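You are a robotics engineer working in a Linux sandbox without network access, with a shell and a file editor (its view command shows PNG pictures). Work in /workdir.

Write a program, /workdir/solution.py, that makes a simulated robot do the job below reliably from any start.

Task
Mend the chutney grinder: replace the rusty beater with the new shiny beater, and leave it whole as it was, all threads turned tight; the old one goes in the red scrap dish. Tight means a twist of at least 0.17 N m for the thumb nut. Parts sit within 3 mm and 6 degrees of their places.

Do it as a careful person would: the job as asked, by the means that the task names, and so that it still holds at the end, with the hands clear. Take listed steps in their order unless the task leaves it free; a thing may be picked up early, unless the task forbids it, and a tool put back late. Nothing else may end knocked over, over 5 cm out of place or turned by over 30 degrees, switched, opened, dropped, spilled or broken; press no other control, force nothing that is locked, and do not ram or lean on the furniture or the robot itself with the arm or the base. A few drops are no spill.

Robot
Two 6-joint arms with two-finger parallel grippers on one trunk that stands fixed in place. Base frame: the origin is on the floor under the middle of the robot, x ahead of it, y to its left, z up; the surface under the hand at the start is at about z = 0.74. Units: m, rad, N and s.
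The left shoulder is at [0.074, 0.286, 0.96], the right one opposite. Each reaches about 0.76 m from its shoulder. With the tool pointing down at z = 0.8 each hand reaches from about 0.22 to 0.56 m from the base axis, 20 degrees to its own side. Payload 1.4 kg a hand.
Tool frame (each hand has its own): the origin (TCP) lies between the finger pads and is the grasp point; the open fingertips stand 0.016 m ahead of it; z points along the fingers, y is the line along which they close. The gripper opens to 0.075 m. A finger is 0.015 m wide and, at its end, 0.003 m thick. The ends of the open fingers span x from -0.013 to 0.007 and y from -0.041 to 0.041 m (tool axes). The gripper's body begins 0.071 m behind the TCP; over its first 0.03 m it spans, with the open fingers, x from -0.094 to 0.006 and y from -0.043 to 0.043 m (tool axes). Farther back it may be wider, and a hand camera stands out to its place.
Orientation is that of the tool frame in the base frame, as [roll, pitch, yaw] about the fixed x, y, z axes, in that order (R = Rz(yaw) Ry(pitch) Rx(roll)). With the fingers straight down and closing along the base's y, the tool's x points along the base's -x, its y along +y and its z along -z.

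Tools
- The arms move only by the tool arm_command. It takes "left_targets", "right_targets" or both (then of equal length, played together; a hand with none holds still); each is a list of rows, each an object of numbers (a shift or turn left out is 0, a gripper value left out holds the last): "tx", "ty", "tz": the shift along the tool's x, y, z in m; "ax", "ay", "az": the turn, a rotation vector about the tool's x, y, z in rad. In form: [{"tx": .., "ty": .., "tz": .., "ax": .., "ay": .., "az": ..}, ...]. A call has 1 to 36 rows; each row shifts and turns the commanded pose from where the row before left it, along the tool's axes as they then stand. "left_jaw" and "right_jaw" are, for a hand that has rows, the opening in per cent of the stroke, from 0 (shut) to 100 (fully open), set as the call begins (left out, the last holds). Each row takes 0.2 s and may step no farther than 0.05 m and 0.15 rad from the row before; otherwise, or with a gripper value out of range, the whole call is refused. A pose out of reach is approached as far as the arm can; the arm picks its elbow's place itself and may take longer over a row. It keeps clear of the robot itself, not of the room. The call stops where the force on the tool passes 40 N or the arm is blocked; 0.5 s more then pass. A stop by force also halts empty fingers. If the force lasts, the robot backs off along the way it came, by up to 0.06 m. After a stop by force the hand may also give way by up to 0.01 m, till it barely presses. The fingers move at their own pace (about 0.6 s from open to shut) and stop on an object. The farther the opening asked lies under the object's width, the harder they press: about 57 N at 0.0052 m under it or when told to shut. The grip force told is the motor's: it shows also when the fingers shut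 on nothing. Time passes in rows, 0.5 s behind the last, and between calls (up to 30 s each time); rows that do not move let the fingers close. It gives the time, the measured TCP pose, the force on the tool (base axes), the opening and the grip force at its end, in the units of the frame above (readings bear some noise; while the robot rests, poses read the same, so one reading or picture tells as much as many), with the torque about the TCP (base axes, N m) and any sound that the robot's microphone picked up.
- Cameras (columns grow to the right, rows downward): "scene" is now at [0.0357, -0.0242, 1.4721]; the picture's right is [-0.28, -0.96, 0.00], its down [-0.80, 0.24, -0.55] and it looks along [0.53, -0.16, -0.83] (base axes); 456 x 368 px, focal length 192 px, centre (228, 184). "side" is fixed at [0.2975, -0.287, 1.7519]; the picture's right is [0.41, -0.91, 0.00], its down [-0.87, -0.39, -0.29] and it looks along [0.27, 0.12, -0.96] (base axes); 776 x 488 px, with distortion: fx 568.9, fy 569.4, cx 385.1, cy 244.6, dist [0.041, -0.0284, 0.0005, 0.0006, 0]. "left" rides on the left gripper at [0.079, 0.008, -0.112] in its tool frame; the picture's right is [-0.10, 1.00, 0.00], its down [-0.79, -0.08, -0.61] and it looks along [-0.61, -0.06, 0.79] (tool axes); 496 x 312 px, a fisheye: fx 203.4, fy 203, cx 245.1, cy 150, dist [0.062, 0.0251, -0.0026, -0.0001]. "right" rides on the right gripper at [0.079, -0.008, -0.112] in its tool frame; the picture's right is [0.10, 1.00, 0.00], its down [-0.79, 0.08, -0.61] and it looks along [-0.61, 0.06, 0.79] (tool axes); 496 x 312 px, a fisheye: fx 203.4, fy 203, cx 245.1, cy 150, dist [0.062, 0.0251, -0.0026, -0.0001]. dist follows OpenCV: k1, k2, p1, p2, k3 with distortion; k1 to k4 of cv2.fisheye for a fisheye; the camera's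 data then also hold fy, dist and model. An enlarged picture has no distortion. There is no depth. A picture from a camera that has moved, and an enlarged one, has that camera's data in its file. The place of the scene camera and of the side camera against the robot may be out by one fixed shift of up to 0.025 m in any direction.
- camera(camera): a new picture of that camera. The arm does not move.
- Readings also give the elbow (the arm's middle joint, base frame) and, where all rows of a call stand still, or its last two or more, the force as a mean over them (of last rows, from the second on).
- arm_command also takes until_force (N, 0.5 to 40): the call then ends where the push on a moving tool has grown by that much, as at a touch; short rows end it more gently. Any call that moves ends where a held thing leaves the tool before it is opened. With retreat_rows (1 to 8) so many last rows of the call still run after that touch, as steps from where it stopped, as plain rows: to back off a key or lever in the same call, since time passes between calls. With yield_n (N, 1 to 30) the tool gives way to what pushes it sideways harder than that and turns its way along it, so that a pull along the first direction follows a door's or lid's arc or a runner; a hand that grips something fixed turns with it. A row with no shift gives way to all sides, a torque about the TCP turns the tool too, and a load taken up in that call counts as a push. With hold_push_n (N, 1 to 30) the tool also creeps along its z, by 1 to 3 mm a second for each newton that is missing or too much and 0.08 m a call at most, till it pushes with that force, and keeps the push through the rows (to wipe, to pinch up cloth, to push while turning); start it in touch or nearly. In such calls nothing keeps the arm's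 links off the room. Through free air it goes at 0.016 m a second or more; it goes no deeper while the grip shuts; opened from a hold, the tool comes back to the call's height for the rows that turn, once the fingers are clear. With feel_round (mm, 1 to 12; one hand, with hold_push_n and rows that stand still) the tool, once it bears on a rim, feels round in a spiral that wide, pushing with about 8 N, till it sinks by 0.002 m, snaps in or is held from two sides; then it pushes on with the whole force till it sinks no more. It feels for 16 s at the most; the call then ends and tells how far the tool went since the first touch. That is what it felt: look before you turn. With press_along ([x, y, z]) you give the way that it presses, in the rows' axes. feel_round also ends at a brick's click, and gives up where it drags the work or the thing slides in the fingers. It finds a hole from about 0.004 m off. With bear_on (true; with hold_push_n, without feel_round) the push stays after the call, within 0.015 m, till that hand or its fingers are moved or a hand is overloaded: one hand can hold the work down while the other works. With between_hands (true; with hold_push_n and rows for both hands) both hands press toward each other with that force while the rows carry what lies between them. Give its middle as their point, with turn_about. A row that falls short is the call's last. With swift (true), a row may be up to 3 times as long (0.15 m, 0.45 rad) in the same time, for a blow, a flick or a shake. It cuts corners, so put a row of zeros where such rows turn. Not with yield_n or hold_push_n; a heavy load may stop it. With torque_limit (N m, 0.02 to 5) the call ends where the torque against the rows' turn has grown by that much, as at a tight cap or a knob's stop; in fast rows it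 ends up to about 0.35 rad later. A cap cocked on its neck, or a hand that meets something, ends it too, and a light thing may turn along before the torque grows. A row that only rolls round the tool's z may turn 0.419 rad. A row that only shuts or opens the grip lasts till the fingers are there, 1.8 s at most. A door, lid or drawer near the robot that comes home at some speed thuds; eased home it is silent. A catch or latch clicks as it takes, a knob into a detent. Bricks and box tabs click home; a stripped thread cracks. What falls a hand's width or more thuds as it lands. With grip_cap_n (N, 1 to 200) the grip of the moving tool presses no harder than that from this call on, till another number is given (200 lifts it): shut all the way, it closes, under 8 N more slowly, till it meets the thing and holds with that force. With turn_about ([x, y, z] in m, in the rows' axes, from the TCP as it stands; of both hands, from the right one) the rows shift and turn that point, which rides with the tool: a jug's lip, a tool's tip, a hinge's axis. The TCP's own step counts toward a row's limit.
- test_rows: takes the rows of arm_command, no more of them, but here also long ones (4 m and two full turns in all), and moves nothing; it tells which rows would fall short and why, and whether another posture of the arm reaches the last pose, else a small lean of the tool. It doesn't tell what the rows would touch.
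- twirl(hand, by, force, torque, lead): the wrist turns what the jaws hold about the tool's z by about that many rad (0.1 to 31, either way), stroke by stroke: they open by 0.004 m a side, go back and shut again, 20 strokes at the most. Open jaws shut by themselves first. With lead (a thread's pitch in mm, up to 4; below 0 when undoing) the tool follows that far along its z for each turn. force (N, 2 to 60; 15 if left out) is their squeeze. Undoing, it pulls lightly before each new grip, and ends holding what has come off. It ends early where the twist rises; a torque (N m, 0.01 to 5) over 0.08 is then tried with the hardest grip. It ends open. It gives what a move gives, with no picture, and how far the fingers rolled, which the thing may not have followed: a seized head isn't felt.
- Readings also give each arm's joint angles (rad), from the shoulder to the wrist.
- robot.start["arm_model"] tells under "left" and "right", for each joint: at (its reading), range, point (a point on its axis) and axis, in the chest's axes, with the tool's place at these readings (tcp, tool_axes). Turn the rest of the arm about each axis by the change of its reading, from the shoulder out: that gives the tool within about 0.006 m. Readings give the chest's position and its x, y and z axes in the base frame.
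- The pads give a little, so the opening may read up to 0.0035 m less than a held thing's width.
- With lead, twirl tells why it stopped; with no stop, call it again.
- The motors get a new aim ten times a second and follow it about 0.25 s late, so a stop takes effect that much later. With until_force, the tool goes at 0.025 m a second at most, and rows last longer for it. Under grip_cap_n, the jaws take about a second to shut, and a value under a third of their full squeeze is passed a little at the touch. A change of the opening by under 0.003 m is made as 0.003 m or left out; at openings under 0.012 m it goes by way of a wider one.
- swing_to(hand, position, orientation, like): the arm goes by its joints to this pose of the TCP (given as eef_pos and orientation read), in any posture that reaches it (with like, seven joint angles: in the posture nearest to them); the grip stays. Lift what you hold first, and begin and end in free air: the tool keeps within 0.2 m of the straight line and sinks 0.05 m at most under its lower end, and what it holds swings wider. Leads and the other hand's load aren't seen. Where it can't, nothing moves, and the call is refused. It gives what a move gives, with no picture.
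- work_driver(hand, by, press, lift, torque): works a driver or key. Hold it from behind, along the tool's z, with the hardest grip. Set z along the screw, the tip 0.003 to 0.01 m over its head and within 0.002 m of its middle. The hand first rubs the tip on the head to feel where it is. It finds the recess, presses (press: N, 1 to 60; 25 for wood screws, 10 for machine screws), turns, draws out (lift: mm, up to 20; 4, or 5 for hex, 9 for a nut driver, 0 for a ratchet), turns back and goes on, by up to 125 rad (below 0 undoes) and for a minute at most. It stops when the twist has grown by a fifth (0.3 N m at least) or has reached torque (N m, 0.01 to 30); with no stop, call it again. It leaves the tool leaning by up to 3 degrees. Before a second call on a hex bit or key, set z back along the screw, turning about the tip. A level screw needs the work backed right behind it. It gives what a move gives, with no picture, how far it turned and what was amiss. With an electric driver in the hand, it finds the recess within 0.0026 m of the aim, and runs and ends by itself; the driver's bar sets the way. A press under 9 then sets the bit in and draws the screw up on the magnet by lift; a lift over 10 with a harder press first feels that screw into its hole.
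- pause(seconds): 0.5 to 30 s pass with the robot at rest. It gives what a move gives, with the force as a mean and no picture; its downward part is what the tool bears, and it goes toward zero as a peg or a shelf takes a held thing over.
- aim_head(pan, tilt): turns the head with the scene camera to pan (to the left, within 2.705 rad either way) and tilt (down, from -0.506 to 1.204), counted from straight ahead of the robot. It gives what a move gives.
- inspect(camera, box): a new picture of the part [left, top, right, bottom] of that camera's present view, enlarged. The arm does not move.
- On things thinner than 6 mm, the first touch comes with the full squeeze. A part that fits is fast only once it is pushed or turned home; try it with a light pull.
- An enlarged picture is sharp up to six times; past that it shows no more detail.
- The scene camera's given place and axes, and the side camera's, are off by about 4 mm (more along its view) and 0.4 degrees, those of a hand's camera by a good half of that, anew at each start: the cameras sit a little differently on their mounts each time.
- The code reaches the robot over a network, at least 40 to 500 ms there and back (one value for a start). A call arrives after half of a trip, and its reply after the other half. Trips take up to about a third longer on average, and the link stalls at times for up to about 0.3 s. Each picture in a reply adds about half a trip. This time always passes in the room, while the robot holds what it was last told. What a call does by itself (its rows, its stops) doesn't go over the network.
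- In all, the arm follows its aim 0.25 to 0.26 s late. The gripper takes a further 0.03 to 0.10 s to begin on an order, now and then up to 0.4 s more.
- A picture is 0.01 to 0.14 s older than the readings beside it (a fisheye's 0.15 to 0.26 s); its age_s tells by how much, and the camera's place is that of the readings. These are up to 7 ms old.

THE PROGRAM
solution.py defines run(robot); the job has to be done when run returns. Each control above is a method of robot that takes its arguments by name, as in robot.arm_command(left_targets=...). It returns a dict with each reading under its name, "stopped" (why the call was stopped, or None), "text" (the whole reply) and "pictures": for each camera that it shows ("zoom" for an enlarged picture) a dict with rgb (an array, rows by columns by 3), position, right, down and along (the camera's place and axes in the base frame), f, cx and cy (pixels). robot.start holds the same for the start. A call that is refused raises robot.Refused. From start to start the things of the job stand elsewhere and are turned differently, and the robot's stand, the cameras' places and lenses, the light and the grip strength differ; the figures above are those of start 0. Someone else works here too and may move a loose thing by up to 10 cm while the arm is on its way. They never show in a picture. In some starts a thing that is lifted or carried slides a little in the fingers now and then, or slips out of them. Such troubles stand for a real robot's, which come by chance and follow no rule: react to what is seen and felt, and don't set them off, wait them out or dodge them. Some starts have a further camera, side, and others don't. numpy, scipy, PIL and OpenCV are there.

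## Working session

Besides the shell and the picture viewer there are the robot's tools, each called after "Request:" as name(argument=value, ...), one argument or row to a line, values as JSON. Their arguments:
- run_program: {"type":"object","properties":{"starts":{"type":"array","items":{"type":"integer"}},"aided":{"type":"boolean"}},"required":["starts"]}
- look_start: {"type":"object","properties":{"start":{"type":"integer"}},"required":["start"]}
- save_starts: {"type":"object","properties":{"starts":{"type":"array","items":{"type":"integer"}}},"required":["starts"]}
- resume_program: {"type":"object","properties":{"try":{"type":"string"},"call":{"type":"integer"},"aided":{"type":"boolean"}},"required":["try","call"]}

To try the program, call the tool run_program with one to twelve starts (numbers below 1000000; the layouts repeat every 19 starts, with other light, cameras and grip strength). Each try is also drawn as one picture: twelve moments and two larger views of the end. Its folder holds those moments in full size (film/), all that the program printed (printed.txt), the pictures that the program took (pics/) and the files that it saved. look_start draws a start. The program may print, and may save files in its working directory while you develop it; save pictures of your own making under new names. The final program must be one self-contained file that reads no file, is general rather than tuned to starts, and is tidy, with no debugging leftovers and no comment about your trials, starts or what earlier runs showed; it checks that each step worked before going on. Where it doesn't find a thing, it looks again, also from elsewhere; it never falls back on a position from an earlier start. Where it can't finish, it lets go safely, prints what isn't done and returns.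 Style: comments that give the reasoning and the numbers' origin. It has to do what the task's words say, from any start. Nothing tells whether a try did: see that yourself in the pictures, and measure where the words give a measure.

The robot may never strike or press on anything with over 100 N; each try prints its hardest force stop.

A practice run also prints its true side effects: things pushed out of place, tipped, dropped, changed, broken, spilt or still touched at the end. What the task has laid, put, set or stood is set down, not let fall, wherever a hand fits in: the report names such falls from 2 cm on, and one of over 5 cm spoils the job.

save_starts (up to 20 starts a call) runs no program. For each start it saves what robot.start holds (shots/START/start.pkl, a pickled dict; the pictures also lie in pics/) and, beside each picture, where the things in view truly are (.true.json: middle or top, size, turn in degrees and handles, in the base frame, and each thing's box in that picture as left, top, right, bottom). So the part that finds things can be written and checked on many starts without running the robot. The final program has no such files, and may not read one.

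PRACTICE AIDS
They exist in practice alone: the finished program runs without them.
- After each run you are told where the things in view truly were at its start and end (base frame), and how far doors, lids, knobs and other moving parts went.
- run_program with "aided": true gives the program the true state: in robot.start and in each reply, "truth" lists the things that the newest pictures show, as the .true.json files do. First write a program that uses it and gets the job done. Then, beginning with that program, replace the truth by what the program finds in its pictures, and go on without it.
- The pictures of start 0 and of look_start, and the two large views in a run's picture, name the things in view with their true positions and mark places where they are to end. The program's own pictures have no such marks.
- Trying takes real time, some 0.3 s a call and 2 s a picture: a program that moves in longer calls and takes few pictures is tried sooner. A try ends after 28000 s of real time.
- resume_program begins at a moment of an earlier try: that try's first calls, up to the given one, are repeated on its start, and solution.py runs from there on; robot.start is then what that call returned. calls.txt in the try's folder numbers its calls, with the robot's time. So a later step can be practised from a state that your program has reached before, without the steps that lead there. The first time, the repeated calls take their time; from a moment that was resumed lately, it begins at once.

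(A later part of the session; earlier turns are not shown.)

Request:
run_program(
  starts=[70,71,72,73,74,76,77,78,79,80,81,82],
  aided=false,
)

```text
start 70: the program ran to its end; ended at 943 s after 435 calls; force stops 0; side effects: none; picture: runs/058_start70/film.png
truly, at the start (base frame, m): chutney jar middle [0.435, -0.058, 0.795], turned -107.0 degrees; shiny beater middle [0.61, -0.157, 0.749], turned 132.0 degrees; thumb nut middle [0.442, -0.035, 0.827], turned -107.0 degrees; chutney jar lid middle [0.437, -0.052, 0.864], turned -107.0 degrees; rusty beater middle [0.442, -0.036, 0.799], turned -107.0 degrees; scrap dish top [0.648, -0.331, 0.744], turned -73.0 degrees; filter lid middle [0.323, 0.262, 0.753], turned -90.0 degrees; filter pot middle [0.423, 0.257, 0.775], turned -90.0 degrees; brass tray middle [0.398, -0.333, 0.748], turned -90.0 degrees; pressing disc middle [0.328, 0.362, 0.769], turned -90.0 degrees; pierced cup middle [0.423, 0.362, 0.773], turned -90.0 degrees
truly, at the end (base frame, m): chutney jar middle [0.434, -0.062, 0.795], turned -108.0 degrees; shiny beater middle [0.442, -0.04, 0.799], turned -108.0 degrees; sealing collar middle [0.442, -0.041, 0.813], turned -122.0 degrees; thumb nut middle [0.441, -0.04, 0.827], turned -56.0 degrees; chutney jar lid middle [0.436, -0.057, 0.864], turned -108.0 degrees; rusty beater middle [0.649, -0.33, 0.753], turned 87.0 degrees; scrap dish top [0.648, -0.331, 0.744], turned -73.0 degrees; pressing disc middle [0.328, 0.362, 0.769], turned -90.0 degrees; filter lid middle [0.323, 0.262, 0.753], turned -90.0 degrees; pierced cup middle [0.423, 0.362, 0.773], turned -90.0 degrees; brass tray middle [0.398, -0.333, 0.748], turned -90.0 degrees; filter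 pot middle [0.423, 0.257, 0.775], turned -90.0 degrees; red gift box right inner wall middle [0.393, 0.568, 0.741], turned to 0.0 degrees (shut 90.0, open 0.0); red gift box right wall top middle [0.393, 0.605, 0.741], turned to 0.0 degrees (shut 90.0, open 0.0); red gift box right front ear middle [0.304, 0.655, 0.741], turned to -0.0 degrees (shut 90.0, open 0.0); napkin middle [0.632, 0.313, 0.758], its own corners [[0.551, 0.354, 0.741], [0.606, 0.26, 0.741], [0.758, 0.276, 0.741], [0.608, 0.364, 0.747]], 20% lying open
truly, parts that move: red gift box right inner wall turns from 90 (shut) to 0 (open) degrees: 0 at the start, 0 to 0 on the way, 0 at the end; red gift box right wall top turns from 90 (shut) to 0 (open) degrees: 0 at the start, 0 to 0 on the way, 0 at the end; red gift box right front ear turns from 90 (shut) to 0 (open) degrees: -0 at the start, -0 to -0 on the way, -0 at the end; red gift box right outer wall turns from 90 (shut) to 0 (open) degrees: -0 at the start, -0 to -0 on the way, -0 at the end
The grinder has its new beater and is shut again; the rusty beater lies in the scrap dish.

start 71: the program ran to its end; ended at 1129 s after 471 calls; force stops 0; side effects: none; picture: runs/058_start71/film.png
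truly, at the start (base frame, m): chutney jar middle [0.445, -0.038, 0.795], turned -71.0 degrees; shiny beater middle [0.609, -0.167, 0.749], turned 109.0 degrees; thumb nut middle [0.438, -0.016, 0.827], turned -71.0 degrees; chutney jar lid middle [0.443, -0.032, 0.864], turned -71.0 degrees; rusty beater middle [0.438, -0.016, 0.799], turned -71.0 degrees; scrap dish top [0.716, -0.322, 0.744], turned -118.0 degrees; filter lid middle [0.323, 0.262, 0.753], turned -90.0 degrees; brass tray middle [0.398, -0.333, 0.748], turned -90.0 degrees; filter pot middle [0.423, 0.257, 0.775], turned -90.0 degrees; pressing disc middle [0.328, 0.362, 0.769], turned -90.0 degrees; pierced cup middle [0.423, 0.362, 0.773], turned -90.0 degrees
truly, at the end (base frame, m): chutney jar middle [0.447, -0.04, 0.795], turned -70.0 degrees; shiny beater middle [0.439, -0.019, 0.799], turned -70.0 degrees; sealing collar middle [0.439, -0.018, 0.813], turned -70.0 degrees; thumb nut middle [0.439, -0.018, 0.827], turned 111.0 degrees; chutney jar lid middle [0.445, -0.034, 0.864], turned -71.0 degrees; rusty beater middle [0.718, -0.32, 0.753], turned 88.0 degrees; scrap dish top [0.717, -0.322, 0.744], turned -118.0 degrees; pressing disc middle [0.328, 0.362, 0.769], turned -90.0 degrees; filter lid middle [0.323, 0.262, 0.753], turned -90.0 degrees; filter pot middle [0.423, 0.257, 0.775], turned -90.0 degrees; brass tray middle [0.398, -0.333, 0.748], turned -90.0 degrees; pierced cup middle [0.423, 0.362, 0.773], turned -90.0 degrees; red gift box right inner wall middle [0.393, 0.568, 0.741], turned to 0.0 degrees (shut 90.0, open 0.0); red gift box right wall top middle [0.393, 0.605, 0.741], turned to 0.0 degrees (shut 90.0, open 0.0); napkin middle [0.632, 0.313, 0.758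], its own corners [[0.551, 0.354, 0.741], [0.606, 0.26, 0.741], [0.758, 0.276, 0.741], [0.608, 0.364, 0.747]], 20% lying open; red gift box right front ear middle [0.304, 0.655, 0.741], turned to -0.0 degrees (shut 90.0, open 0.0)
truly, parts that move: red gift box right inner wall turns from 90 (shut) to 0 (open) degrees: 0 at the start, 0 to 0 on the way, 0 at the end; red gift box right wall top turns from 90 (shut) to 0 (open) degrees: 0 at the start, 0 to 0 on the way, 0 at the end; red gift box right front ear turns from 90 (shut) to 0 (open) degrees: -0 at the start, -0 to -0 on the way, -0 at the end; red gift box right outer wall turns from 90 (shut) to 0 (open) degrees: -0 at the start, -0 to -0 on the way, -0 at the end
The grinder has its new beater and is shut again; the rusty beater lies in the scrap dish.

start 72: the program ran to its end; ended at 890 s after 441 calls; force stops 0; side effects: none; picture: runs/058_start72/film.png
truly, at the start (base frame, m): chutney jar middle [0.406, -0.026, 0.795], turned -116.0 degrees; shiny beater middle [0.635, -0.156, 0.749], turned -130.0 degrees; thumb nut middle [0.416, -0.005, 0.827], turned -116.0 degrees; chutney jar lid middle [0.409, -0.021, 0.864], turned -116.0 degrees; rusty beater middle [0.416, -0.005, 0.799], turned -116.0 degrees; scrap dish top [0.634, -0.379, 0.744], turned -114.0 degrees; filter lid middle [0.323, 0.262, 0.753], turned -90.0 degrees; filter pot middle [0.423, 0.257, 0.775], turned -90.0 degrees; brass tray middle [0.398, -0.333, 0.748], turned -90.0 degrees; pressing disc middle [0.328, 0.362, 0.769], turned -90.0 degrees; pierced cup middle [0.423, 0.362, 0.773], turned -90.0 degrees
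truly, at the end (base frame, m): chutney jar middle [0.406, -0.03, 0.795], turned -116.0 degrees; shiny beater middle [0.417, -0.01, 0.799], turned 63.0 degrees; sealing collar middle [0.417, -0.01, 0.813], turned -98.0 degrees; thumb nut middle [0.417, -0.009, 0.827], turned -41.0 degrees; chutney jar lid middle [0.409, -0.025, 0.864], turned -117.0 degrees; rusty beater middle [0.634, -0.379, 0.753], turned 82.0 degrees; scrap dish top [0.634, -0.379, 0.744], turned -114.0 degrees; pressing disc middle [0.328, 0.362, 0.769], turned -90.0 degrees; filter lid middle [0.323, 0.262, 0.753], turned -90.0 degrees; pierced cup middle [0.423, 0.362, 0.773], turned -90.0 degrees; filter pot middle [0.423, 0.257, 0.775], turned -90.0 degrees; brass tray middle [0.398, -0.333, 0.748], turned -90.0 degrees; red gift box right inner wall middle [0.393, 0.568, 0.741], turned to 0.0 degrees (shut 90.0, open 0.0); red gift box right wall top middle [0.393, 0.605, 0.741], turned to 0.0 degrees (shut 90.0, open 0.0); red gift box right front ear middle [0.304, 0.655, 0.741], turned to -0.0 degrees (shut 90.0, open 0.0); napkin middle [0.632, 0.313, 0.758], its own corners [[0.551, 0.354, 0.741], [0.606, 0.26, 0.741], [0.758, 0.276, 0.741], [0.608, 0.364, 0.747]], 20% lying open
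truly, parts that move: red gift box right inner wall turns from 90 (shut) to 0 (open) degrees: 0 at the start, 0 to 0 on the way, 0 at the end; red gift box right wall top turns from 90 (shut) to 0 (open) degrees: 0 at the start, 0 to 0 on the way, 0 at the end; red gift box right front ear turns from 90 (shut) to 0 (open) degrees: -0 at the start, -0 to -0 on the way, -0 at the end; red gift box right outer wall turns from 90 (shut) to 0 (open) degrees: -0 at the start, -0 to -0 on the way, -0 at the end
The grinder has its new beater and is shut again; the rusty beater lies in the scrap dish.

start 73: the program ran to its end; ended at 889 s after 453 calls; force stops 0; side effects: none; picture: runs/058_start73/film.png
truly, at the start (base frame, m): chutney jar middle [0.468, -0.048, 0.795], turned -32.0 degrees; shiny beater middle [0.591, -0.266, 0.749], turned 2.0 degrees; thumb nut middle [0.448, -0.036, 0.827], turned -32.0 degrees; chutney jar lid middle [0.463, -0.045, 0.864], turned -32.0 degrees; rusty beater middle [0.448, -0.036, 0.799], turned -32.0 degrees; scrap dish top [0.681, -0.388, 0.744], turned -97.0 degrees; pressing disc middle [0.328, 0.362, 0.769], turned -90.0 degrees; brass tray middle [0.398, -0.333, 0.748], turned -90.0 degrees; pierced cup middle [0.423, 0.362, 0.773], turned -90.0 degrees; filter lid middle [0.323, 0.262, 0.753], turned -90.0 degrees; filter pot middle [0.423, 0.257, 0.775], turned -90.0 degrees; red gift box right inner wall middle [0.393, 0.568, 0.741], turned to 0.0 degrees (shut 90.0, open 0.0); red gift box right wall top middle [0.393, 0.605, 0.741], turned to 0.0 degrees (shut 90.0, open 0.0); red gift box right front ear middle [0.304, 0.655, 0.741], turned to -0.0 degrees (shut 90.0, open 0.0);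 red gift box right outer wall middle [0.393, 0.642, 0.741], turned to -0.0 degrees (shut 90.0, open 0.0); red gift box right back ear middle [0.482, 0.655, 0.741], turned to 0.0 degrees (shut 90.0, open 0.0)
truly, at the end (base frame, m): chutney jar middle [0.47, -0.049, 0.795], turned -32.0 degrees; shiny beater middle [0.45, -0.036, 0.799], turned 148.0 degrees; sealing collar middle [0.451, -0.037, 0.813], turned -35.0 degrees; thumb nut middle [0.451, -0.037, 0.827], turned 56.0 degrees; chutney jar lid middle [0.465, -0.046, 0.864], turned -32.0 degrees; rusty beater middle [0.683, -0.387, 0.753], turned 83.0 degrees; scrap dish top [0.681, -0.388, 0.744], turned -97.0 degrees; pressing disc middle [0.328, 0.362, 0.769], turned -90.0 degrees; filter lid middle [0.323, 0.262, 0.753], turned -90.0 degrees; brass tray middle [0.398, -0.333, 0.748], turned -90.0 degrees; filter pot middle [0.423, 0.257, 0.775], turned -90.0 degrees; pierced cup middle [0.423, 0.362, 0.773], turned -90.0 degrees; red gift box right inner wall middle [0.393, 0.568, 0.741], turned to 0.0 degrees (shut 90.0, open 0.0); red gift box right wall top middle [0.393, 0.605, 0.741], turned to 0.0 degrees (shut 90.0, open 0.0); napkin middle [0.632, 0.313, 0.758], its own corners [[0.551, 0.354, 0.741], [0.606, 0.26, 0.741], [0.758, 0.276, 0.741], [0.608, 0.364, 0.747]], 20% lying open; red gift box right front ear middle [0.304, 0.655, 0.741], turned to -0.0 degrees (shut 90.0, open 0.0)
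truly, parts that move: red gift box right inner wall turns from 90 (shut) to 0 (open) degrees: 0 at the start, 0 to 0 on the way, 0 at the end; red gift box right wall top turns from 90 (shut) to 0 (open) degrees: 0 at the start, 0 to 0 on the way, 0 at the end; red gift box right front ear turns from 90 (shut) to 0 (open) degrees: -0 at the start, -0 to -0 on the way, -0 at the end; red gift box right outer wall turns from 90 (shut) to 0 (open) degrees: -0 at the start, -0 to -0 on the way, -0 at the end; red gift box right back ear turns from 90 (shut) to 0 (open) degrees: 0 at the start, 0 to 0 on the way, 0 at the end
The grinder has its new beater and is shut again; the rusty beater lies in the scrap dish.

start 74: the program ran to its end; ended at 876 s after 441 calls; force stops 0; side effects: none; picture: runs/058_start74/film.png
truly, at the start (base frame, m): chutney jar middle [0.42, -0.043, 0.795], turned -78.0 degrees; shiny beater middle [0.575, -0.145, 0.749], turned 70.0 degrees; thumb nut middle [0.415, -0.02, 0.827], turned -78.0 degrees; chutney jar lid middle [0.418, -0.037, 0.864], turned -78.0 degrees; rusty beater middle [0.415, -0.02, 0.799], turned -78.0 degrees; scrap dish top [0.608, -0.334, 0.744], turned -71.0 degrees; brass tray middle [0.398, -0.333, 0.748], turned -90.0 degrees; filter lid middle [0.323, 0.262, 0.753], turned -90.0 degrees; filter pot middle [0.423, 0.257, 0.775], turned -90.0 degrees; pressing disc middle [0.328, 0.362, 0.769], turned -90.0 degrees; pierced cup middle [0.423, 0.362, 0.773], turned -90.0 degrees; red scrap dish middle [0.608, -0.334, 0.751], turned -71.0 degrees
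truly, at the end (base frame, m): chutney jar middle [0.421, -0.047, 0.795], turned -77.0 degrees; shiny beater middle [0.417, -0.024, 0.799], turned -78.0 degrees; sealing collar middle [0.417, -0.025, 0.813], turned -92.0 degrees; thumb nut middle [0.416, -0.024, 0.827], turned 8.0 degrees; chutney jar lid middle [0.42, -0.041, 0.864], turned -78.0 degrees; rusty beater middle [0.609, -0.332, 0.753], turned 87.0 degrees; scrap dish top [0.608, -0.334, 0.744], turned -71.0 degrees; pressing disc middle [0.328, 0.362, 0.769], turned -90.0 degrees; filter lid middle [0.323, 0.262, 0.753], turned -90.0 degrees; filter pot middle [0.423, 0.257, 0.775], turned -90.0 degrees; brass tray middle [0.398, -0.333, 0.748], turned -90.0 degrees; pierced cup middle [0.423, 0.362, 0.773], turned -90.0 degrees; red gift box right inner wall middle [0.393, 0.568, 0.741], turned to 0.0 degrees (shut 90.0, open 0.0); red gift box right wall top middle [0.393, 0.605, 0.741], turned to 0.0 degrees (shut 90.0, open 0.0); red scrap dish middle [0.608, -0.334, 0.751], turned -71.0 degrees; napkin middle [0.632, 0.313, 0.758], its own corners [[0.551, 0.354, 0.741], [0.606, 0.26, 0.741], [0.758, 0.276, 0.741], [0.608, 0.364, 0.747]], 20% lying open
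truly, parts that move: red gift box right inner wall turns from 90 (shut) to 0 (open) degrees: 0 at the start, 0 to 0 on the way, 0 at the end; red gift box right wall top turns from 90 (shut) to 0 (open) degrees: 0 at the start, 0 to 0 on the way, 0 at the end; red gift box right front ear turns from 90 (shut) to 0 (open) degrees: -0 at the start, -0 to -0 on the way, -0 at the end
The grinder has its new beater and is shut again; the rusty beater lies in the scrap dish.

start 76: the program ran to its end; ended at 926 s after 433 calls; force stops 0; side effects: none; picture: runs/058_start76/film.png
truly, at the start (base frame, m): chutney jar middle [0.44, -0.092, 0.795], turned -46.0 degrees; shiny beater middle [0.64, -0.272, 0.749], turned -55.0 degrees; sealing collar middle [0.423, -0.076, 0.813], turned -46.0 degrees; thumb nut middle [0.423, -0.076, 0.827], turned -46.0 degrees; chutney jar lid middle [0.435, -0.088, 0.864], turned -46.0 degrees; rusty beater middle [0.423, -0.076, 0.799], turned -46.0 degrees; scrap dish top [0.666, -0.438, 0.744], turned 180.0 degrees; pressing disc middle [0.378, 0.262, 0.769], turned -90.0 degrees; red gift box right inner wall middle [0.443, 0.468, 0.741], turned to 0.0 degrees (shut 90.0, open 0.0); red gift box right front ear middle [0.354, 0.555, 0.741], turned to -0.0 degrees (shut 90.0, open 0.0); red gift box right wall top middle [0.443, 0.505, 0.741], turned to 0.0 degrees (shut 90.0, open 0.0); pierced cup middle [0.473, 0.262, 0.773], turned -90.0 degrees; red gift box right outer wall middle [0.443, 0.542, 0.741], turned to -0.0 degrees (shut 90.0, open 0.0); brass tray middle [0.448, -0.433, 0.748], turned -90.0 degrees; filter lid middle [0.373, 0.162, 0.753], turned -90.0 degrees; red gift box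 front wall middle [0.353, 0.665, 0.741], turned to 0.0 degrees (shut 90.0, open 0.0)
truly, at the end (base frame, m): chutney jar middle [0.437, -0.092, 0.795], turned -46.0 degrees; shiny beater middle [0.422, -0.075, 0.799], turned 133.0 degrees; sealing collar middle [0.422, -0.075, 0.813], turned -46.0 degrees; thumb nut middle [0.421, -0.075, 0.827], turned 3.0 degrees; chutney jar lid middle [0.433, -0.088, 0.864], turned -47.0 degrees; rusty beater middle [0.668, -0.436, 0.753], turned 77.0 degrees; scrap dish top [0.666, -0.438, 0.744], turned 180.0 degrees; pressing disc middle [0.378, 0.262, 0.769], turned -90.0 degrees; filter lid middle [0.373, 0.162, 0.753], turned -90.0 degrees; pierced cup middle [0.473, 0.262, 0.773], turned -90.0 degrees; brass tray middle [0.448, -0.433, 0.748], turned -90.0 degrees; filter pot middle [0.473, 0.157, 0.775], turned -90.0 degrees; red gift box right inner wall middle [0.443, 0.468, 0.741], turned to 0.0 degrees (shut 90.0, open 0.0); red gift box right wall top middle [0.443, 0.505, 0.741], turned to 0.0 degrees (shut 90.0, open 0.0); red gift box right front ear middle [0.354, 0.555, 0.741], turned to -0.0 degrees (shut 90.0, open 0.0); red gift box right outer wall middle [0.443, 0.542, 0.741], turned to -0.0 degrees (shut 90.0, open 0.0)
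truly, parts that move: red gift box right inner wall turns from 90 (shut) to 0 (open) degrees: 0 at the start, 0 to 0 on the way, 0 at the end; red gift box right front ear turns from 90 (shut) to 0 (open) degrees: -0 at the start, -0 to -0 on the way, -0 at the end; red gift box right wall top turns from 90 (shut) to 0 (open) degrees: 0 at the start, 0 to 0 on the way, 0 at the end; red gift box right outer wall turns from 90 (shut) to 0 (open) degrees: -0 at the start, -0 to -0 on the way, -0 at the end; red gift box front wall turns from 90 (shut) to 0 (open) degrees: 0 at the start, 0 to 0 on the way, 0 at the end; red gift box right back ear turns from 90 (shut) to 0 (open) degrees: 0 at the start, 0 to 0 on the way, 0 at the end
The grinder has its new beater and is shut again; the rusty beater lies in the scrap dish.

start 77: the program ran to its end; ended at 875 s after 455 calls; force stops 0; side effects: none; picture: runs/058_start77/film.png
truly, at the start (base frame, m): chutney jar middle [0.365, -0.115, 0.795], turned -127.0 degrees; shiny beater middle [0.643, -0.143, 0.749], turned 112.0 degrees; sealing collar middle [0.379, -0.097, 0.813], turned -127.0 degrees; thumb nut middle [0.379, -0.097, 0.827], turned -127.0 degrees; chutney jar lid middle [0.369, -0.11, 0.864], turned -127.0 degrees; rusty beater middle [0.379, -0.097, 0.799], turned -127.0 degrees; scrap dish top [0.798, -0.351, 0.744], turned -158.0 degrees; filter lid middle [0.373, 0.212, 0.753], turned -90.0 degrees; brass tray middle [0.448, -0.383, 0.748], turned -90.0 degrees; filter pot middle [0.473, 0.207, 0.775], turned -90.0 degrees; pressing disc middle [0.378, 0.312, 0.769], turned -90.0 degrees; pierced cup middle [0.473, 0.312, 0.773], turned -90.0 degrees
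truly, at the end (base frame, m): chutney jar middle [0.365, -0.117, 0.795], turned -129.0 degrees; shiny beater middle [0.379, -0.099, 0.799], turned -129.0 degrees; sealing collar middle [0.379, -0.099, 0.813], turned -145.0 degrees; thumb nut middle [0.379, -0.099, 0.827], turned -66.0 degrees; chutney jar lid middle [0.369, -0.112, 0.864], turned -128.0 degrees; rusty beater middle [0.796, -0.349, 0.753], turned 86.0 degrees; scrap dish top [0.798, -0.351, 0.744], turned -158.0 degrees; pressing disc middle [0.378, 0.312, 0.769], turned -90.0 degrees; filter lid middle [0.373, 0.212, 0.753], turned -90.0 degrees; pierced cup middle [0.473, 0.312, 0.773], turned -90.0 degrees; brass tray middle [0.448, -0.383, 0.748], turned -90.0 degrees; filter pot middle [0.473, 0.207, 0.775], turned -90.0 degrees; red gift box right inner wall middle [0.443, 0.518, 0.741], turned to 0.0 degrees (shut 90.0, open 0.0); red gift box right wall top middle [0.443, 0.555, 0.741], turned to 0.0 degrees (shut 90.0, open 0.0); red gift box right front ear middle [0.354, 0.605, 0.741], turned to -0.0 degrees (shut 90.0, open 0.0); red gift box right outer wall middle [0.443, 0.592, 0.741], turned to -0.0 degrees (shut 90.0, open 0.0)
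truly, parts that move: red gift box right inner wall turns from 90 (shut) to 0 (open) degrees: 0 at the start, 0 to 0 on the way, 0 at the end; red gift box right wall top turns from 90 (shut) to 0 (open) degrees: 0 at the start, 0 to 0 on the way, 0 at the end; red gift box right front ear turns from 90 (shut) to 0 (open) degrees: -0 at the start, -0 to -0 on the way, -0 at the end; red gift box right outer wall turns from 90 (shut) to 0 (open) degrees: -0 at the start, -0 to -0 on the way, -0 at the end
The grinder has its new beater and is shut again; the rusty beater lies in the scrap dish.

start 78: the program ran to its end; ended at 1087 s after 468 calls; force stops 0; side effects: none; picture: runs/058_start78/film.png
truly, at the start (base frame, m): chutney jar middle [0.485, 0.068, 0.795], turned -97.0 degrees; shiny beater middle [0.628, 0.016, 0.749], turned -153.0 degrees; thumb nut middle [0.488, 0.091, 0.827], turned -97.0 degrees; chutney jar lid middle [0.486, 0.074, 0.864], turned -97.0 degrees; rusty beater middle [0.488, 0.091, 0.799], turned -97.0 degrees; scrap dish top [0.772, -0.342, 0.744], turned -100.0 degrees; filter lid middle [0.423, 0.262, 0.753], turned -90.0 degrees; filter pot middle [0.523, 0.257, 0.775], turned -90.0 degrees; pressing disc middle [0.428, 0.362, 0.769], turned -90.0 degrees; pierced cup middle [0.523, 0.362, 0.773], turned -90.0 degrees; brass tray middle [0.498, -0.333, 0.748], turned -90.0 degrees
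truly, at the end (base frame, m): chutney jar middle [0.484, 0.067, 0.795], turned -96.0 degrees; shiny beater middle [0.486, 0.089, 0.799], turned 84.0 degrees; thumb nut middle [0.486, 0.09, 0.827], turned -12.0 degrees; chutney jar lid middle [0.484, 0.073, 0.864], turned -98.0 degrees; rusty beater middle [0.772, -0.341, 0.753], turned 92.0 degrees; scrap dish top [0.772, -0.343, 0.744], turned -100.0 degrees; pressing disc middle [0.428, 0.362, 0.769], turned -90.0 degrees; filter lid middle [0.423, 0.262, 0.753], turned -90.0 degrees; brass tray middle [0.498, -0.333, 0.748], turned -90.0 degrees; pierced cup middle [0.523, 0.362, 0.773], turned -90.0 degrees; filter pot middle [0.523, 0.257, 0.775], turned -90.0 degrees; red gift box right inner wall middle [0.493, 0.568, 0.741], turned to 0.0 degrees (shut 90.0, open 0.0)
truly, parts that move: red gift box right inner wall turns from 90 (shut) to 0 (open) degrees: 0 at the start, 0 to 0 on the way, 0 at the end; red gift box right wall top turns from 90 (shut) to 0 (open) degrees: 0 at the start, 0 to 0 on the way, 0 at the end; red gift box right outer wall turns from 90 (shut) to 0 (open) degrees: -0 at the start, -0 to -0 on the way, -0 at the end; red gift box right front ear turns from 90 (shut) to 0 (open) degrees: -0 at the start, -0 to -0 on the way, -0 at the end
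The grinder has its new beater and is shut again; the rusty beater lies in the scrap dish.

start 79: the program ran to its end; ended at 944 s after 503 calls; force stops 0; side effects: none; picture: runs/058_start79/film.png
truly, at the start (base frame, m): chutney jar middle [0.502, 0.072, 0.795], turned -72.0 degrees; shiny beater middle [0.59, -0.095, 0.749], turned -92.0 degrees; thumb nut middle [0.495, 0.094, 0.827], turned -72.0 degrees; chutney jar lid middle [0.5, 0.078, 0.864], turned -72.0 degrees; rusty beater middle [0.495, 0.094, 0.799], turned -72.0 degrees; scrap dish top [0.733, -0.332, 0.744], turned 17.0 degrees; pressing disc middle [0.378, 0.362, 0.769], turned -90.0 degrees; red gift box right front ear middle [0.354, 0.655, 0.741], turned to -0.0 degrees (shut 90.0, open 0.0); red gift box right inner wall middle [0.443, 0.568, 0.741], turned to 0.0 degrees (shut 90.0, open 0.0); pierced cup middle [0.473, 0.362, 0.773], turned -90.0 degrees; filter lid middle [0.373, 0.262, 0.753], turned -90.0 degrees; red gift box right wall top middle [0.443, 0.605, 0.741], turned to 0.0 degrees (shut 90.0, open 0.0); red gift box right outer wall middle [0.443, 0.642, 0.741], turned to -0.0 degrees (shut 90.0, open 0.0); filter pot middle [0.473, 0.257, 0.775], turned -90.0 degrees; brass tray middle [0.448, -0.333, 0.748], turned -90.0 degrees; red gift box front wall middle [0.353, 0.765, 0.741], turned to 0.0 degrees (shut 90.0, open 0.0)
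truly, at the end (base frame, m): chutney jar middle [0.498, 0.071, 0.795], turned -73.0 degrees; shiny beater middle [0.491, 0.093, 0.799], turned 107.0 degrees; sealing collar middle [0.491, 0.093, 0.813], turned -67.0 degrees; thumb nut middle [0.491, 0.093, 0.827], turned 3.0 degrees; chutney jar lid middle [0.496, 0.077, 0.864], turned -73.0 degrees; rusty beater middle [0.734, -0.333, 0.753], turned 86.0 degrees; scrap dish top [0.733, -0.332, 0.744], turned 17.0 degrees; pressing disc middle [0.378, 0.362, 0.769], turned -90.0 degrees; filter lid middle [0.373, 0.262, 0.753], turned -90.0 degrees; filter pot middle [0.473, 0.257, 0.775], turned -90.0 degrees; pierced cup middle [0.473, 0.362, 0.773], turned -90.0 degrees; brass tray middle [0.448, -0.333, 0.748], turned -90.0 degrees; red gift box right inner wall middle [0.443, 0.568, 0.741], turned to 0.0 degrees (shut 90.0, open 0.0); red gift box right wall top middle [0.443, 0.605, 0.741], turned to 0.0 degrees (shut 90.0, open 0.0); red gift box right front ear middle [0.354, 0.655, 0.741], turned to -0.0 degrees (shut 90.0, open 0.0)
truly, parts that move: red gift box right front ear turns from 90 (shut) to 0 (open) degrees: -0 at the start, -0 to -0 on the way, -0 at the end; red gift box right inner wall turns from 90 (shut) to 0 (open) degrees: 0 at the start, 0 to 0 on the way, 0 at the end; red gift box right wall top turns from 90 (shut) to 0 (open) degrees: 0 at the start, 0 to 0 on the way, 0 at the end; red gift box right outer wall turns from 90 (shut) to 0 (open) degrees: -0 at the start, -0 to -0 on the way, -0 at the end; red gift box front wall turns from 90 (shut) to 0 (open) degrees: 0 at the start, 0 to 0 on the way, 0 at the end
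The grinder has its new beater and is shut again; the rusty beater lies in the scrap dish.

start 80: the program ran to its end; ended at 1015 s after 494 calls; force stops 0; side effects: none; picture: runs/058_start80/film.png
truly, at the start (base frame, m): chutney jar middle [0.486, 0.043, 0.795], turned -110.0 degrees; shiny beater middle [0.602, -0.151, 0.749], turned 86.0 degrees; thumb nut middle [0.494, 0.064, 0.827], turned -110.0 degrees; chutney jar lid middle [0.488, 0.048, 0.864], turned -110.0 degrees; rusty beater middle [0.494, 0.064, 0.799], turned -110.0 degrees; scrap dish top [0.714, -0.282, 0.744], turned 40.0 degrees; filter lid middle [0.323, 0.262, 0.753], turned -90.0 degrees; filter pot middle [0.423, 0.257, 0.775], turned -90.0 degrees; pressing disc middle [0.328, 0.362, 0.769], turned -90.0 degrees; brass tray middle [0.398, -0.333, 0.748], turned -90.0 degrees; pierced cup middle [0.423, 0.362, 0.773], turned -90.0 degrees; napkin middle [0.632, 0.313, 0.758], its own corners [[0.551, 0.354, 0.741], [0.606, 0.26, 0.741], [0.758, 0.276, 0.741], [0.608, 0.364, 0.747]], 20% lying open
truly, at the end (base frame, m): chutney jar middle [0.483, 0.039, 0.795], turned -110.0 degrees; shiny beater middle [0.492, 0.061, 0.799], turned -111.0 degrees; sealing collar middle [0.492, 0.061, 0.813], turned -128.0 degrees; thumb nut middle [0.491, 0.061, 0.827], turned -35.0 degrees; chutney jar lid middle [0.485, 0.045, 0.864], turned -111.0 degrees; rusty beater middle [0.722, -0.279, 0.753], turned 91.0 degrees; scrap dish top [0.714, -0.282, 0.744], turned 40.0 degrees; pressing disc middle [0.328, 0.362, 0.769], turned -90.0 degrees; filter lid middle [0.323, 0.262, 0.753], turned -90.0 degrees; pierced cup middle [0.423, 0.362, 0.773], turned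 -90.0 degrees; filter pot middle [0.423, 0.257, 0.775], turned -90.0 degrees; brass tray middle [0.398, -0.333, 0.748], turned -90.0 degrees; red gift box right inner wall middle [0.393, 0.568, 0.741], turned to 0.0 degrees (shut 90.0, open 0.0); red gift box right wall top middle [0.393, 0.605, 0.741], turned to 0.0 degrees (shut 90.0, open 0.0); napkin middle [0.632, 0.313, 0.758], its own corners [[0.551, 0.354, 0.741], [0.606, 0.26, 0.741], [0.758, 0.276, 0.741], [0.608, 0.364, 0.747]], 20% lying open; red gift box right front ear middle [0.304, 0.655, 0.741], turned to -0.0 degrees (shut 90.0, open 0.0)
truly, parts that move: red gift box right inner wall turns from 90 (shut) to 0 (open) degrees: 0 at the start, 0 to 0 on the way, 0 at the end; red gift box right wall top turns from 90 (shut) to 0 (open) degrees: 0 at the start, 0 to 0 on the way, 0 at the end; red gift box right front ear turns from 90 (shut) to 0 (open) degrees: -0 at the start, -0 to -0 on the way, -0 at the end; red gift box right outer wall turns from 90 (shut) to 0 (open) degrees: -0 at the start, -0 to -0 on the way, -0 at the end
The grinder has its new beater and is shut again; the rusty beater lies in the scrap dish.

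start 81: the program ran to its end; ended at 981 s after 441 calls; force stops 0; side effects: none; picture: runs/058_start81/film.png
truly, at the start (base frame, m): chutney jar middle [0.395, -0.019, 0.795], turned -72.0 degrees; shiny beater middle [0.578, -0.137, 0.749], turned -78.0 degrees; thumb nut middle [0.388, 0.003, 0.827], turned -72.0 degrees; chutney jar lid middle [0.393, -0.013, 0.864], turned -72.0 degrees; rusty beater middle [0.388, 0.003, 0.799], turned -72.0 degrees; scrap dish top [0.612, -0.295, 0.744], turned -92.0 degrees; filter lid middle [0.323, 0.262, 0.753], turned -90.0 degrees; filter pot middle [0.423, 0.257, 0.775], turned -90.0 degrees; brass tray middle [0.398, -0.333, 0.748], turned -90.0 degrees; pressing disc middle [0.328, 0.362, 0.769], turned -90.0 degrees; pierced cup middle [0.423, 0.362, 0.773], turned -90.0 degrees; red scrap dish middle [0.612, -0.295, 0.751], turned -92.0 degrees
truly, at the end (base frame, m): chutney jar middle [0.397, -0.023, 0.795], turned -72.0 degrees; shiny beater middle [0.39, -0.002, 0.799], turned 108.0 degrees; sealing collar middle [0.391, -0.001, 0.813], turned -88.0 degrees; thumb nut middle [0.39, -0.001, 0.827], turned 8.0 degrees; chutney jar lid middle [0.395, -0.017, 0.864], turned -72.0 degrees; rusty beater middle [0.611, -0.296, 0.753], turned 89.0 degrees; scrap dish top [0.612, -0.295, 0.744], turned -92.0 degrees; pressing disc middle [0.328, 0.362, 0.769], turned -90.0 degrees; filter lid middle [0.323, 0.262, 0.753], turned -90.0 degrees; filter pot middle [0.423, 0.257, 0.775], turned -90.0 degrees; pierced cup middle [0.423, 0.362, 0.773], turned -90.0 degrees; brass tray middle [0.398, -0.333, 0.748], turned -90.0 degrees; red gift box right inner wall middle [0.393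, 0.568, 0.741], turned to 0.0 degrees (shut 90.0, open 0.0); red gift box right wall top middle [0.393, 0.605, 0.741], turned to 0.0 degrees (shut 90.0, open 0.0); red scrap dish middle [0.612, -0.295, 0.751], turned -92.0 degrees; napkin middle [0.632, 0.313, 0.758], its own corners [[0.551, 0.354, 0.741], [0.606, 0.26, 0.741], [0.758, 0.276, 0.741], [0.608, 0.364, 0.747]], 20% lying open
truly, parts that move: red gift box right inner wall turns from 90 (shut) to 0 (open) degrees: 0 at the start, 0 to 0 on the way, 0 at the end; red gift box right wall top turns from 90 (shut) to 0 (open) degrees: 0 at the start, 0 to 0 on the way, 0 at the end; red gift box right front ear turns from 90 (shut) to 0 (open) degrees: -0 at the start, -0 to -0 on the way, -0 at the end; red gift box right outer wall turns from 90 (shut) to 0 (open) degrees: -0 at the start, -0 to -0 on the way, -0 at the end
The grinder has its new beater and is shut again; the rusty beater lies in the scrap dish.

start 82: the program ran to its end; ended at 867 s after 442 calls; force stops 0; side effects: none; picture: runs/058_start82/film.png
truly, at the start (base frame, m): chutney jar middle [0.409, -0.047, 0.795], turned -72.0 degrees; shiny beater middle [0.629, -0.151, 0.749], turned -149.0 degrees; thumb nut middle [0.402, -0.025, 0.827], turned -72.0 degrees; chutney jar lid middle [0.407, -0.041, 0.864], turned -72.0 degrees; rusty beater middle [0.402, -0.025, 0.799], turned -72.0 degrees; scrap dish top [0.712, -0.321, 0.744], turned 12.0 degrees; filter lid middle [0.373, 0.262, 0.753], turned -90.0 degrees; brass tray middle [0.448, -0.333, 0.748], turned -90.0 degrees; filter pot middle [0.473, 0.257, 0.775], turned -90.0 degrees; pressing disc middle [0.378, 0.362, 0.769], turned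 -90.0 degrees; pierced cup middle [0.473, 0.362, 0.773], turned -90.0 degrees
truly, at the end (base frame, m): chutney jar middle [0.411, -0.052, 0.795], turned -72.0 degrees; shiny beater middle [0.404, -0.029, 0.799], turned 108.0 degrees; sealing collar middle [0.405, -0.03, 0.813], turned -101.0 degrees; thumb nut middle [0.404, -0.03, 0.827], turned 4.0 degrees; chutney jar lid middle [0.409, -0.046, 0.864], turned -72.0 degrees; rusty beater middle [0.712, -0.319, 0.753], turned 87.0 degrees; scrap dish top [0.712, -0.321, 0.744], turned 12.0 degrees; pressing disc middle [0.378, 0.362, 0.769], turned -90.0 degrees; filter lid middle [0.373, 0.262, 0.753], turned -90.0 degrees; pierced cup middle [0.473, 0.362, 0.773], turned -90.0 degrees; brass tray middle [0.448, -0.333, 0.748], turned -90.0 degrees; filter pot middle [0.473, 0.257, 0.775], turned -90.0 degrees; red gift box right inner wall middle [0.443, 0.568, 0.741], turned to 0.0 degrees (shut 90.0, open 0.0); red gift box right wall top middle [0.443, 0.605, 0.741], turned to 0.0 degrees (shut 90.0, open 0.0); red gift box right front ear middle [0.354, 0.655, 0.741], turned to -0.0 degrees (shut 90.0, open 0.0)
truly, parts that move: red gift box right inner wall turns from 90 (shut) to 0 (open) degrees: 0 at the start, 0 to 0 on the way, 0 at the end; red gift box right wall top turns from 90 (shut) to 0 (open) degrees: 0 at the start, 0 to 0 on the way, 0 at the end; red gift box right front ear turns from 90 (shut) to 0 (open) degrees: -0 at the start, -0 to -0 on the way, -0 at the end; red gift box right outer wall turns from 90 (shut) to 0 (open) degrees: -0 at the start, -0 to -0 on the way, -0 at the end
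The grinder has its new beater and is shut again; the rusty beater lies in the scrap dish.
```

```bash
cd /workdir; cat dev/odd.py | head -40; python3 dev/odd.py 058 2>&1 | cut -c1-260 | head -80; ls runs/058_start71
```

```text
# odd.py RUN : unusual things in the logs: poor fits, slides in the hand, big moves, stops, sounds
import sys,glob,re,numpy as np
for d in sorted(glob.glob('/workdir/runs/%s*'%sys.argv[1])):
    o=[];step=0
    for l in open(d+'/out.txt'):
        if l.startswith('STEP'): step=int(l.split()[1])
        m=re.match(r'S (\w) v(\S+) (.*?) \[.*? t([\d.]+) fit \[([\d.]+).*dguess (\[.*?\])?',l)
        if m and m[2]!='-':
            g=np.array(m[6][1:-1].split(),float) if m[6] else np.zeros(3); f=float(m[5]); held=m[3].endswith('*')
            if f<0.55 or np.linalg.norm(g)>(2.5 if held else 16): o.append('%d:v%s %s f%.2f %s'%(step,m[2],m[3],f,g.round(0).astype(int).tolist()))
        if l.startswith('  . '):
            x=re.search(r"\['(.*)'\]",l)
            if x and not re.fullmatch(r"heard: (a )?(pop|snap).*|.*torque.*",x[1]): o.append('%d:%s'%(step,x[1][:70]))
        if l.startswith(('NOTE the','ERROR','   refused')) or 'Failed:' in l: o.append('%d:%s'%(step,l.strip()[:90]))
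    print(d.split('/')[-1],' | '.join(o))
Traceback (most recent call last):
  File "/workdir/dev/odd.py", line 5, in <module>
    for l in open(d+'/out.txt'):
             ~~~~^^^^^^^^^^^^^^
FileNotFoundError: [Errno 2] No such file or directory: '/workdir/runs/058_start70/out.txt'
calls.txt
film
film.png
pics
printed.txt
solution.py
```

```bash
cd /workdir && grep -n "def tighten" -A62 src/p8_job.py; grep -n "TIGHT_\|^SEAT\|^TWIST" src/*.py | head
```

```text
583:    def tighten_nut(self):
584-        """Turns on in small steps to twice the 0.17 N m asked, for the wrist's friction blurs the reading."""
585-        hand, (last, first) = self.right, self.free_yaws
586-        if not hand.held:
587-            self.grasp_nut(first)
588-        hand.held = None
589-        hand.move(*self.nut_pose(first), angle=0.14, jaw=self.bench.nut.width + 0.014, wait=2)
590-        friction = []
591-        for i in range(1, 5):
592-            hand.move(*self.nut_pose(first - 0.05 * i), rest=3)
593-            friction.append(hand.torque[2])
594-        friction, most = max(friction), 0
595-        self.regrip_nut(first - 0.2, look=False)
596-        for yaw in np.arange(first - 0.2, last, -0.04):
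597-            hand.move(*self.nut_pose(yaw), rest=2)
598-            most = max(most, hand.torque[2] - friction)
599-            if most > 0.35:
600-                break
601-        dbg("twist", most, friction)  # DEV
602-        hand.let_go(in_jar=True)
603-        hand.rise(0.04)
604-        if not hand.sight(self.bench.nut, 0.005):
605-            hand.find(self.bench.nut)
606-        if most < 0.2:
607-            raise Failed("the thumb nut doesn't get tight")
608-
609-    def shut_lid(self):
610-        hand, lid, jar = self.right, self.bench.lid, self.bench.jar
611-        self.look_at_handle()
612-        self.take_to_fit(lid)
613-        R = rot_z(jar.at.yaw)       # the tab goes over the handle
614-        # The plug finds its way in over some 6 mm each way; this is the middle of that patch, in the jar's axes.
615-        aim = np.array([0.0015, 0.001, -0.001])
616-        for _ in range(7):
617-            if self.press_lid_home(jar.at.p + LID_SEAT * UP + R @ aim, R):
618-                hand.move(at_height(hand.p, hand.pose()[0][2]))
619-                hand.let_go(in_jar=True)
620-                hand.rise(0.045)
621-                jar.reshape(CLOSED_JAR, CLOSED_JAR_POSTS)
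622-                if not hand.sight(jar):
623-                    hand.find(jar)
624-                return
625-            # The torque tells on which side the plug stands on the rim; the next aim lies away from there.
626-            bearing = np.arctan2(hand.torque[0], -hand.torque[1])
627-            dbg("NOTE lid stuck", aim, np.degrees(wrap(bearing - jar.at.yaw)), hand.force, hand.torque)  # DEV
628-            aim = np.clip(aim - 0.0025 * heading(bearing - jar.at.yaw), -0.006, 0.006)
629-            hand.rise(0.03, step=0.005)
630-        raise Failed("the lid doesn't snap shut")
631-
632-    def press_lid_home(self, seat, R):
633-        """The lid's plug fits closely and cocks if set straight, so one edge goes in first. True if it snaps."""
634-        hand, side = self.right, R[:, 1]        # the edge nearest to the arm, so that the tilt adds to its reach
635-
636-        def tilted(tilt, short, up):
637-            edge, tip = seat + 0.056 * side, turn(np.cross(UP, side) * tilt)
638-            return hand.pose_for(edge + tip @ (seat - edge) - short * side + up * UP, tip @ R)
639-
640-        hand.travel(*tilted(0.12, 0.006, 0.025))
641-        hand.check_hold()
642-        hand.move(*tilted(0.12, 0.006, 0.02))
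643-        hand.settle(0.001)
644-        hand.move(*tilted(0.12, 0.006, 0.003), step=0.005)
645-        hand.move(*tilted(0.12, -0.002, 0.003), step=0.003, rest=2)
```

```bash
cd /workdir && head -3 runs/058_start71/calls.txt | cut -c1-300; for s in 70 71 72 73 74 76 77 78 79 80 81 82; do echo "== $s: $(wc -l < runs/058_start$s/calls.txt) calls; $(awk '{print $3}' runs/058_start$s/calls.txt | sort | uniq -c | sort -rn | head -6 | tr '\n' ' ' | tr -s ' ')"; grep -i "stopped\|heard\|left the tool\|refus" runs/058_start$s/calls.txt | cut -c1-160 | head -12; done
```

```text
1 1.1 s swing_to
2 3.4 s arm_command
3 4.6 s swing_to
== 70: 435 calls;  435 s 
== 71: 471 calls;  471 s 
== 72: 441 calls;  441 s 
== 73: 453 calls;  453 s 
== 74: 441 calls;  441 s 
== 76: 433 calls;  433 s 
== 77: 455 calls;  455 s 
== 78: 468 calls;  468 s 
== 79: 503 calls;  503 s 
== 80: 494 calls;  494 s 
== 81: 441 calls;  441 s 
== 82: 442 calls;  442 s 
```

View /workdir/runs/058_start78/film.png

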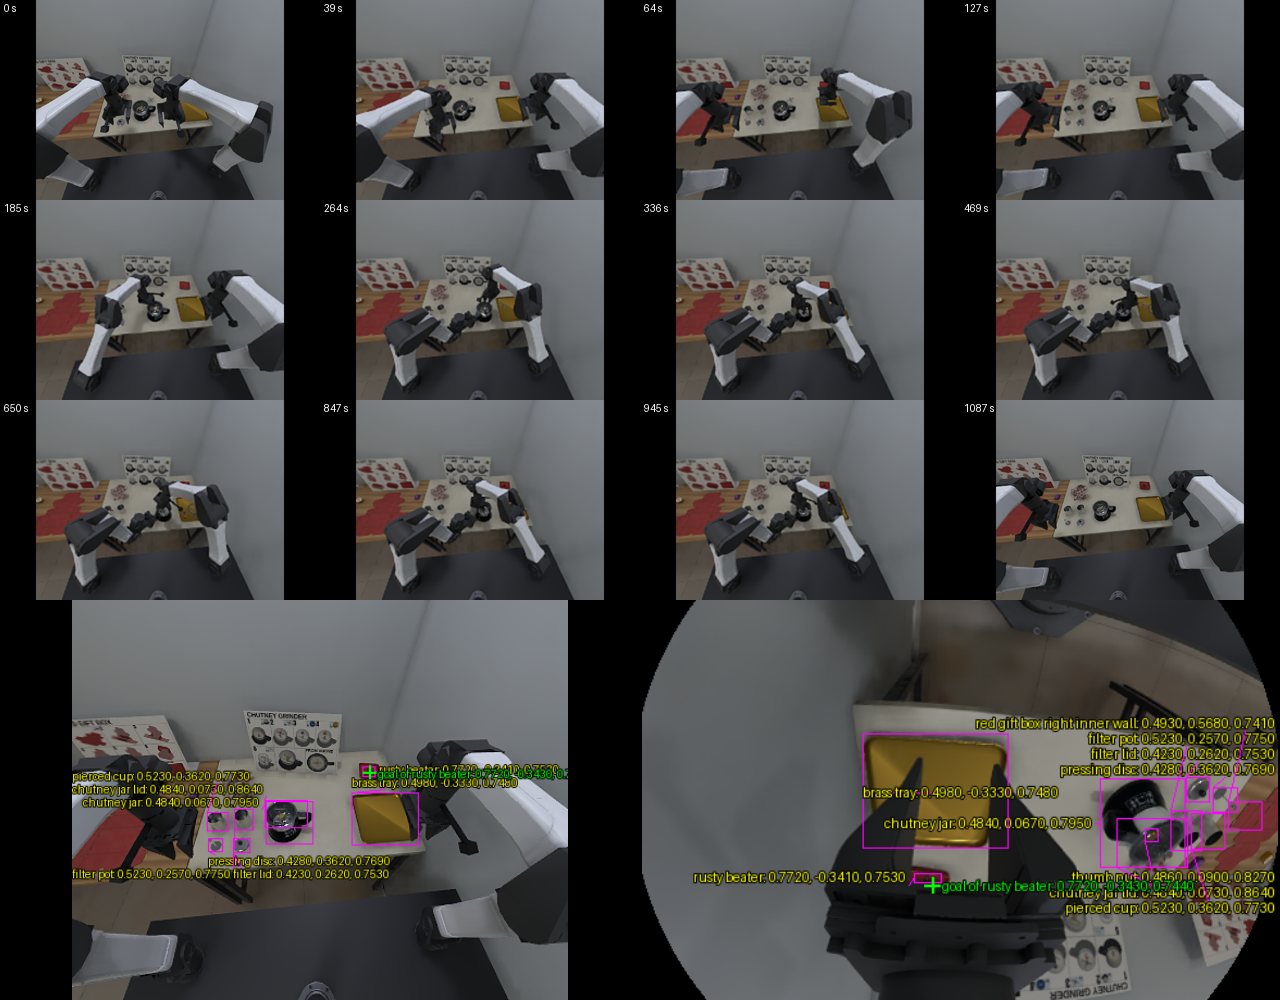

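```bash
cd /workdir && python3 - <<'E'
import glob
ab={'arm_command':'a','swing_to':'s','inspect':'I','camera':'C','twirl':'T','pause':'p','test_rows':'t','aim_head':'h'}
for s in (70,71,73,77,78,79,80,81):
    L=[l.split() for l in open(f'runs/058_start{s}/calls.txt')]
    out='';prev=0
    for n,t,_,name in L:
        t=float(t)
        if t-prev>12: out+='{%d:%.0f}'%(int(n),t-prev)
        out+=ab.get(name,name); prev=t
    import re
    out=re.sub(r'a{4,}',lambda m:'a%d'%len(m[0]),out)
    print(s,out,'\n')
E
ls runs/058_start71/pics | wc -l; ls runs/058_start71/pics | tail -8; cat dev/tv.py
```

```text
70 sasaaCaCaCaCaCaCaCaCaCaCaCaCsaaCaCaCaCaCaCaCaCaCaCaCaCsa{57:31}saIsaIa5saICaaasaIa8IsasaIsaaasaIsaIa11saICaaasaIa15saIa13saIa18saIa19saICaaasaIa7saICsa4saIa5saIsaICa6IsaIsaIa6saIIa8saIa7saIIa8saIa4saIIa9saIa13saIa13saIa13saIa6sa20IsaIsaIa7saIa10IaasasaIa9Isa 

71 sasaaCaCaCaCaCaCaCaCaCaCaCaCsaaCaCaCaCaCaCaCaCaCaCaCaCsa{57:31}saIsaIa5saICaaasaIa11IsasaIsa4saIsaIa13saICaaasaIa15saIa13saIa19saIa18saICaaasaIa5saICsa4saIa6saIsaICa5IsaIsaIa6saIIa5saIIa9saIa6saIIa10saIsaIsaIsaIsaIsaIsaIa5saIIa12saIa13saIa13saIa13saIa6sa19IsaIsaIa5saIa11IaasasaIa10Isa 

73 sasaaCaCaCaCaCaCaCaCaCaCaCaCsaaCaCaCaCaCaCaCaCaCaCaCaCsa{57:31}saIsaIa7saICaaasaIa9IsasaIsa4saIsaIa11saICaaasaIa17saIa13saIa19saIa20saICaaasaIa6saICsa4saIa6saIsaICa5IsaIsaIsaIa5saIIa8saIa5saIIa6saIIa7saIa5saIIa9saIa13saIa13saIa13saIa6sa18IsaIsaIa7saIa12IaasasaIa10Isa 

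77 sasaaCaCaCaCaCaCaCaCaCaCaCaCsaaCaCaCaCaCaCaCaCaCaCaCaCsa{57:31}saIsaIa7saICaaasaIa8IsasaIsaaasaIsaIa9saICaaasaIa15saIa13saIa19saIa18saICsa4saIa6saICsa4saIa7saIsaICsa6IsaIsaIa7saIIa8saIa6saIIa5saIIa7saIa5saIIa9saIa13saIa13saIa13saIa6sa28IsaIsaIa5saIa12IaasasaIa8Isa 

78 sasaaCaCaCaCaCaCaCaCaCaCaCaCsaaCaCaCaCaCaCaCaCaCaCaCaCsa{57:31}saIsaIa5saICa4sasaIa9IsasaIa9IsasaIsaaasaIsaIa7saICaaasaIa15saIa13saIa18saIa19saICaaasaIa5saICsa4saIa6saIsaICsa7IsaIsaIa5saIIa7saIa5saIIa9saIa7saIIa10saIa13saIa13saIa13saIa6sa19IsaIsaIa5saIa13IaasasaIa9IsasaIa10Isa 

79 sasaaCaCaCaCaCaCaCaCaCaCaCaCsaaCaCaCaCaCaCaCaCaCaCaCaCsa{57:31}saIsaIa5saICa4sasaIa11IsaIa8IsasaIa10IsasaIsa4saIsaIa12saICaaasaIa17saIa13saIa19saIa20saICaaasaIa4saICsa5saIa7saIsaICa4IsaIsaIa5saIIa7saIa6saIIa6saIIa7saIa5saIIa11saIa13saIa13saIa13saIa6sa22IsaIsaIa6saIa13IaasasaIa10IsasaIa10Isa 

80 sasaaCaCaCaCaCaCaCaCaCaCaCaCsaaCaCaCaCaCaCaCaCaCaCaCaCsa{57:31}saIsaIa5saICa4sasaIa12IsasaIa12IsasaIsa4saIsaIa12saICsa5saIa15saIa13saIa19saIa20saICsa4saIa5saICsa4saIa7saIsaICsa6IsaIsaIa6saIIa10saIa7saIIa8saIa5saIIa10saIa13saIa13saIa13saIa6sa23IsaIsaIa6saIa11IaasasaIa11IsasaIa9Isa 

81 sasaaCaCaCaCaCaCaCaCaCaCaCaCsaaCaCaCaCaCaCaCaCaCaCaCaCsa{57:31}saIsaIa7saICsa4saIa9IsasaIsaaasaIsaIa11saICaaasaIa17saIa13saIa19saIa19saICaaasaIa6saICsa4saIa4saIsaICa4IsaIsaIa7saIIa8saIa6saIIa7saIa4saIIa10saIa13saIa13saIa13saIa6sa20IsaIsaIa6saIa11IaasasaIa11Isa 

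164
491_zoom.json
491_zoom.png
503_zoom.json
503_zoom.png
511_zoom.json
511_zoom.png
522_zoom.json
522_zoom.png
# tv.py run:firstnum ... : the four pictures of a tumbled search
import sys; sys.path.insert(0,'/workdir/dev')
from lib import *
from PIL import Image, ImageDraw
rows=[]
for a in sys.argv[1:]:
    r,n=a.split(':'); D=pickle.load(open('/workdir/runs/%s/views/%03d.t'%(r,int(n)),'rb')); row=[]
    for k in (D['nums']+[None]*4)[:4]:
        if k is None: row.append(np.zeros((320,320,3),np.uint8)); continue
        v=load_view('/workdir/runs/%s/views/%03d.pkl'%(r,k)); im=v.rgb
        row.append(cv2.resize((255*(im/255.)**0.7).astype(np.uint8),(320,320),interpolation=cv2.INTER_AREA))
    rows.append(np.hstack(row))
Image.fromarray(np.vstack(rows)).save('/tmp/m.png')
```

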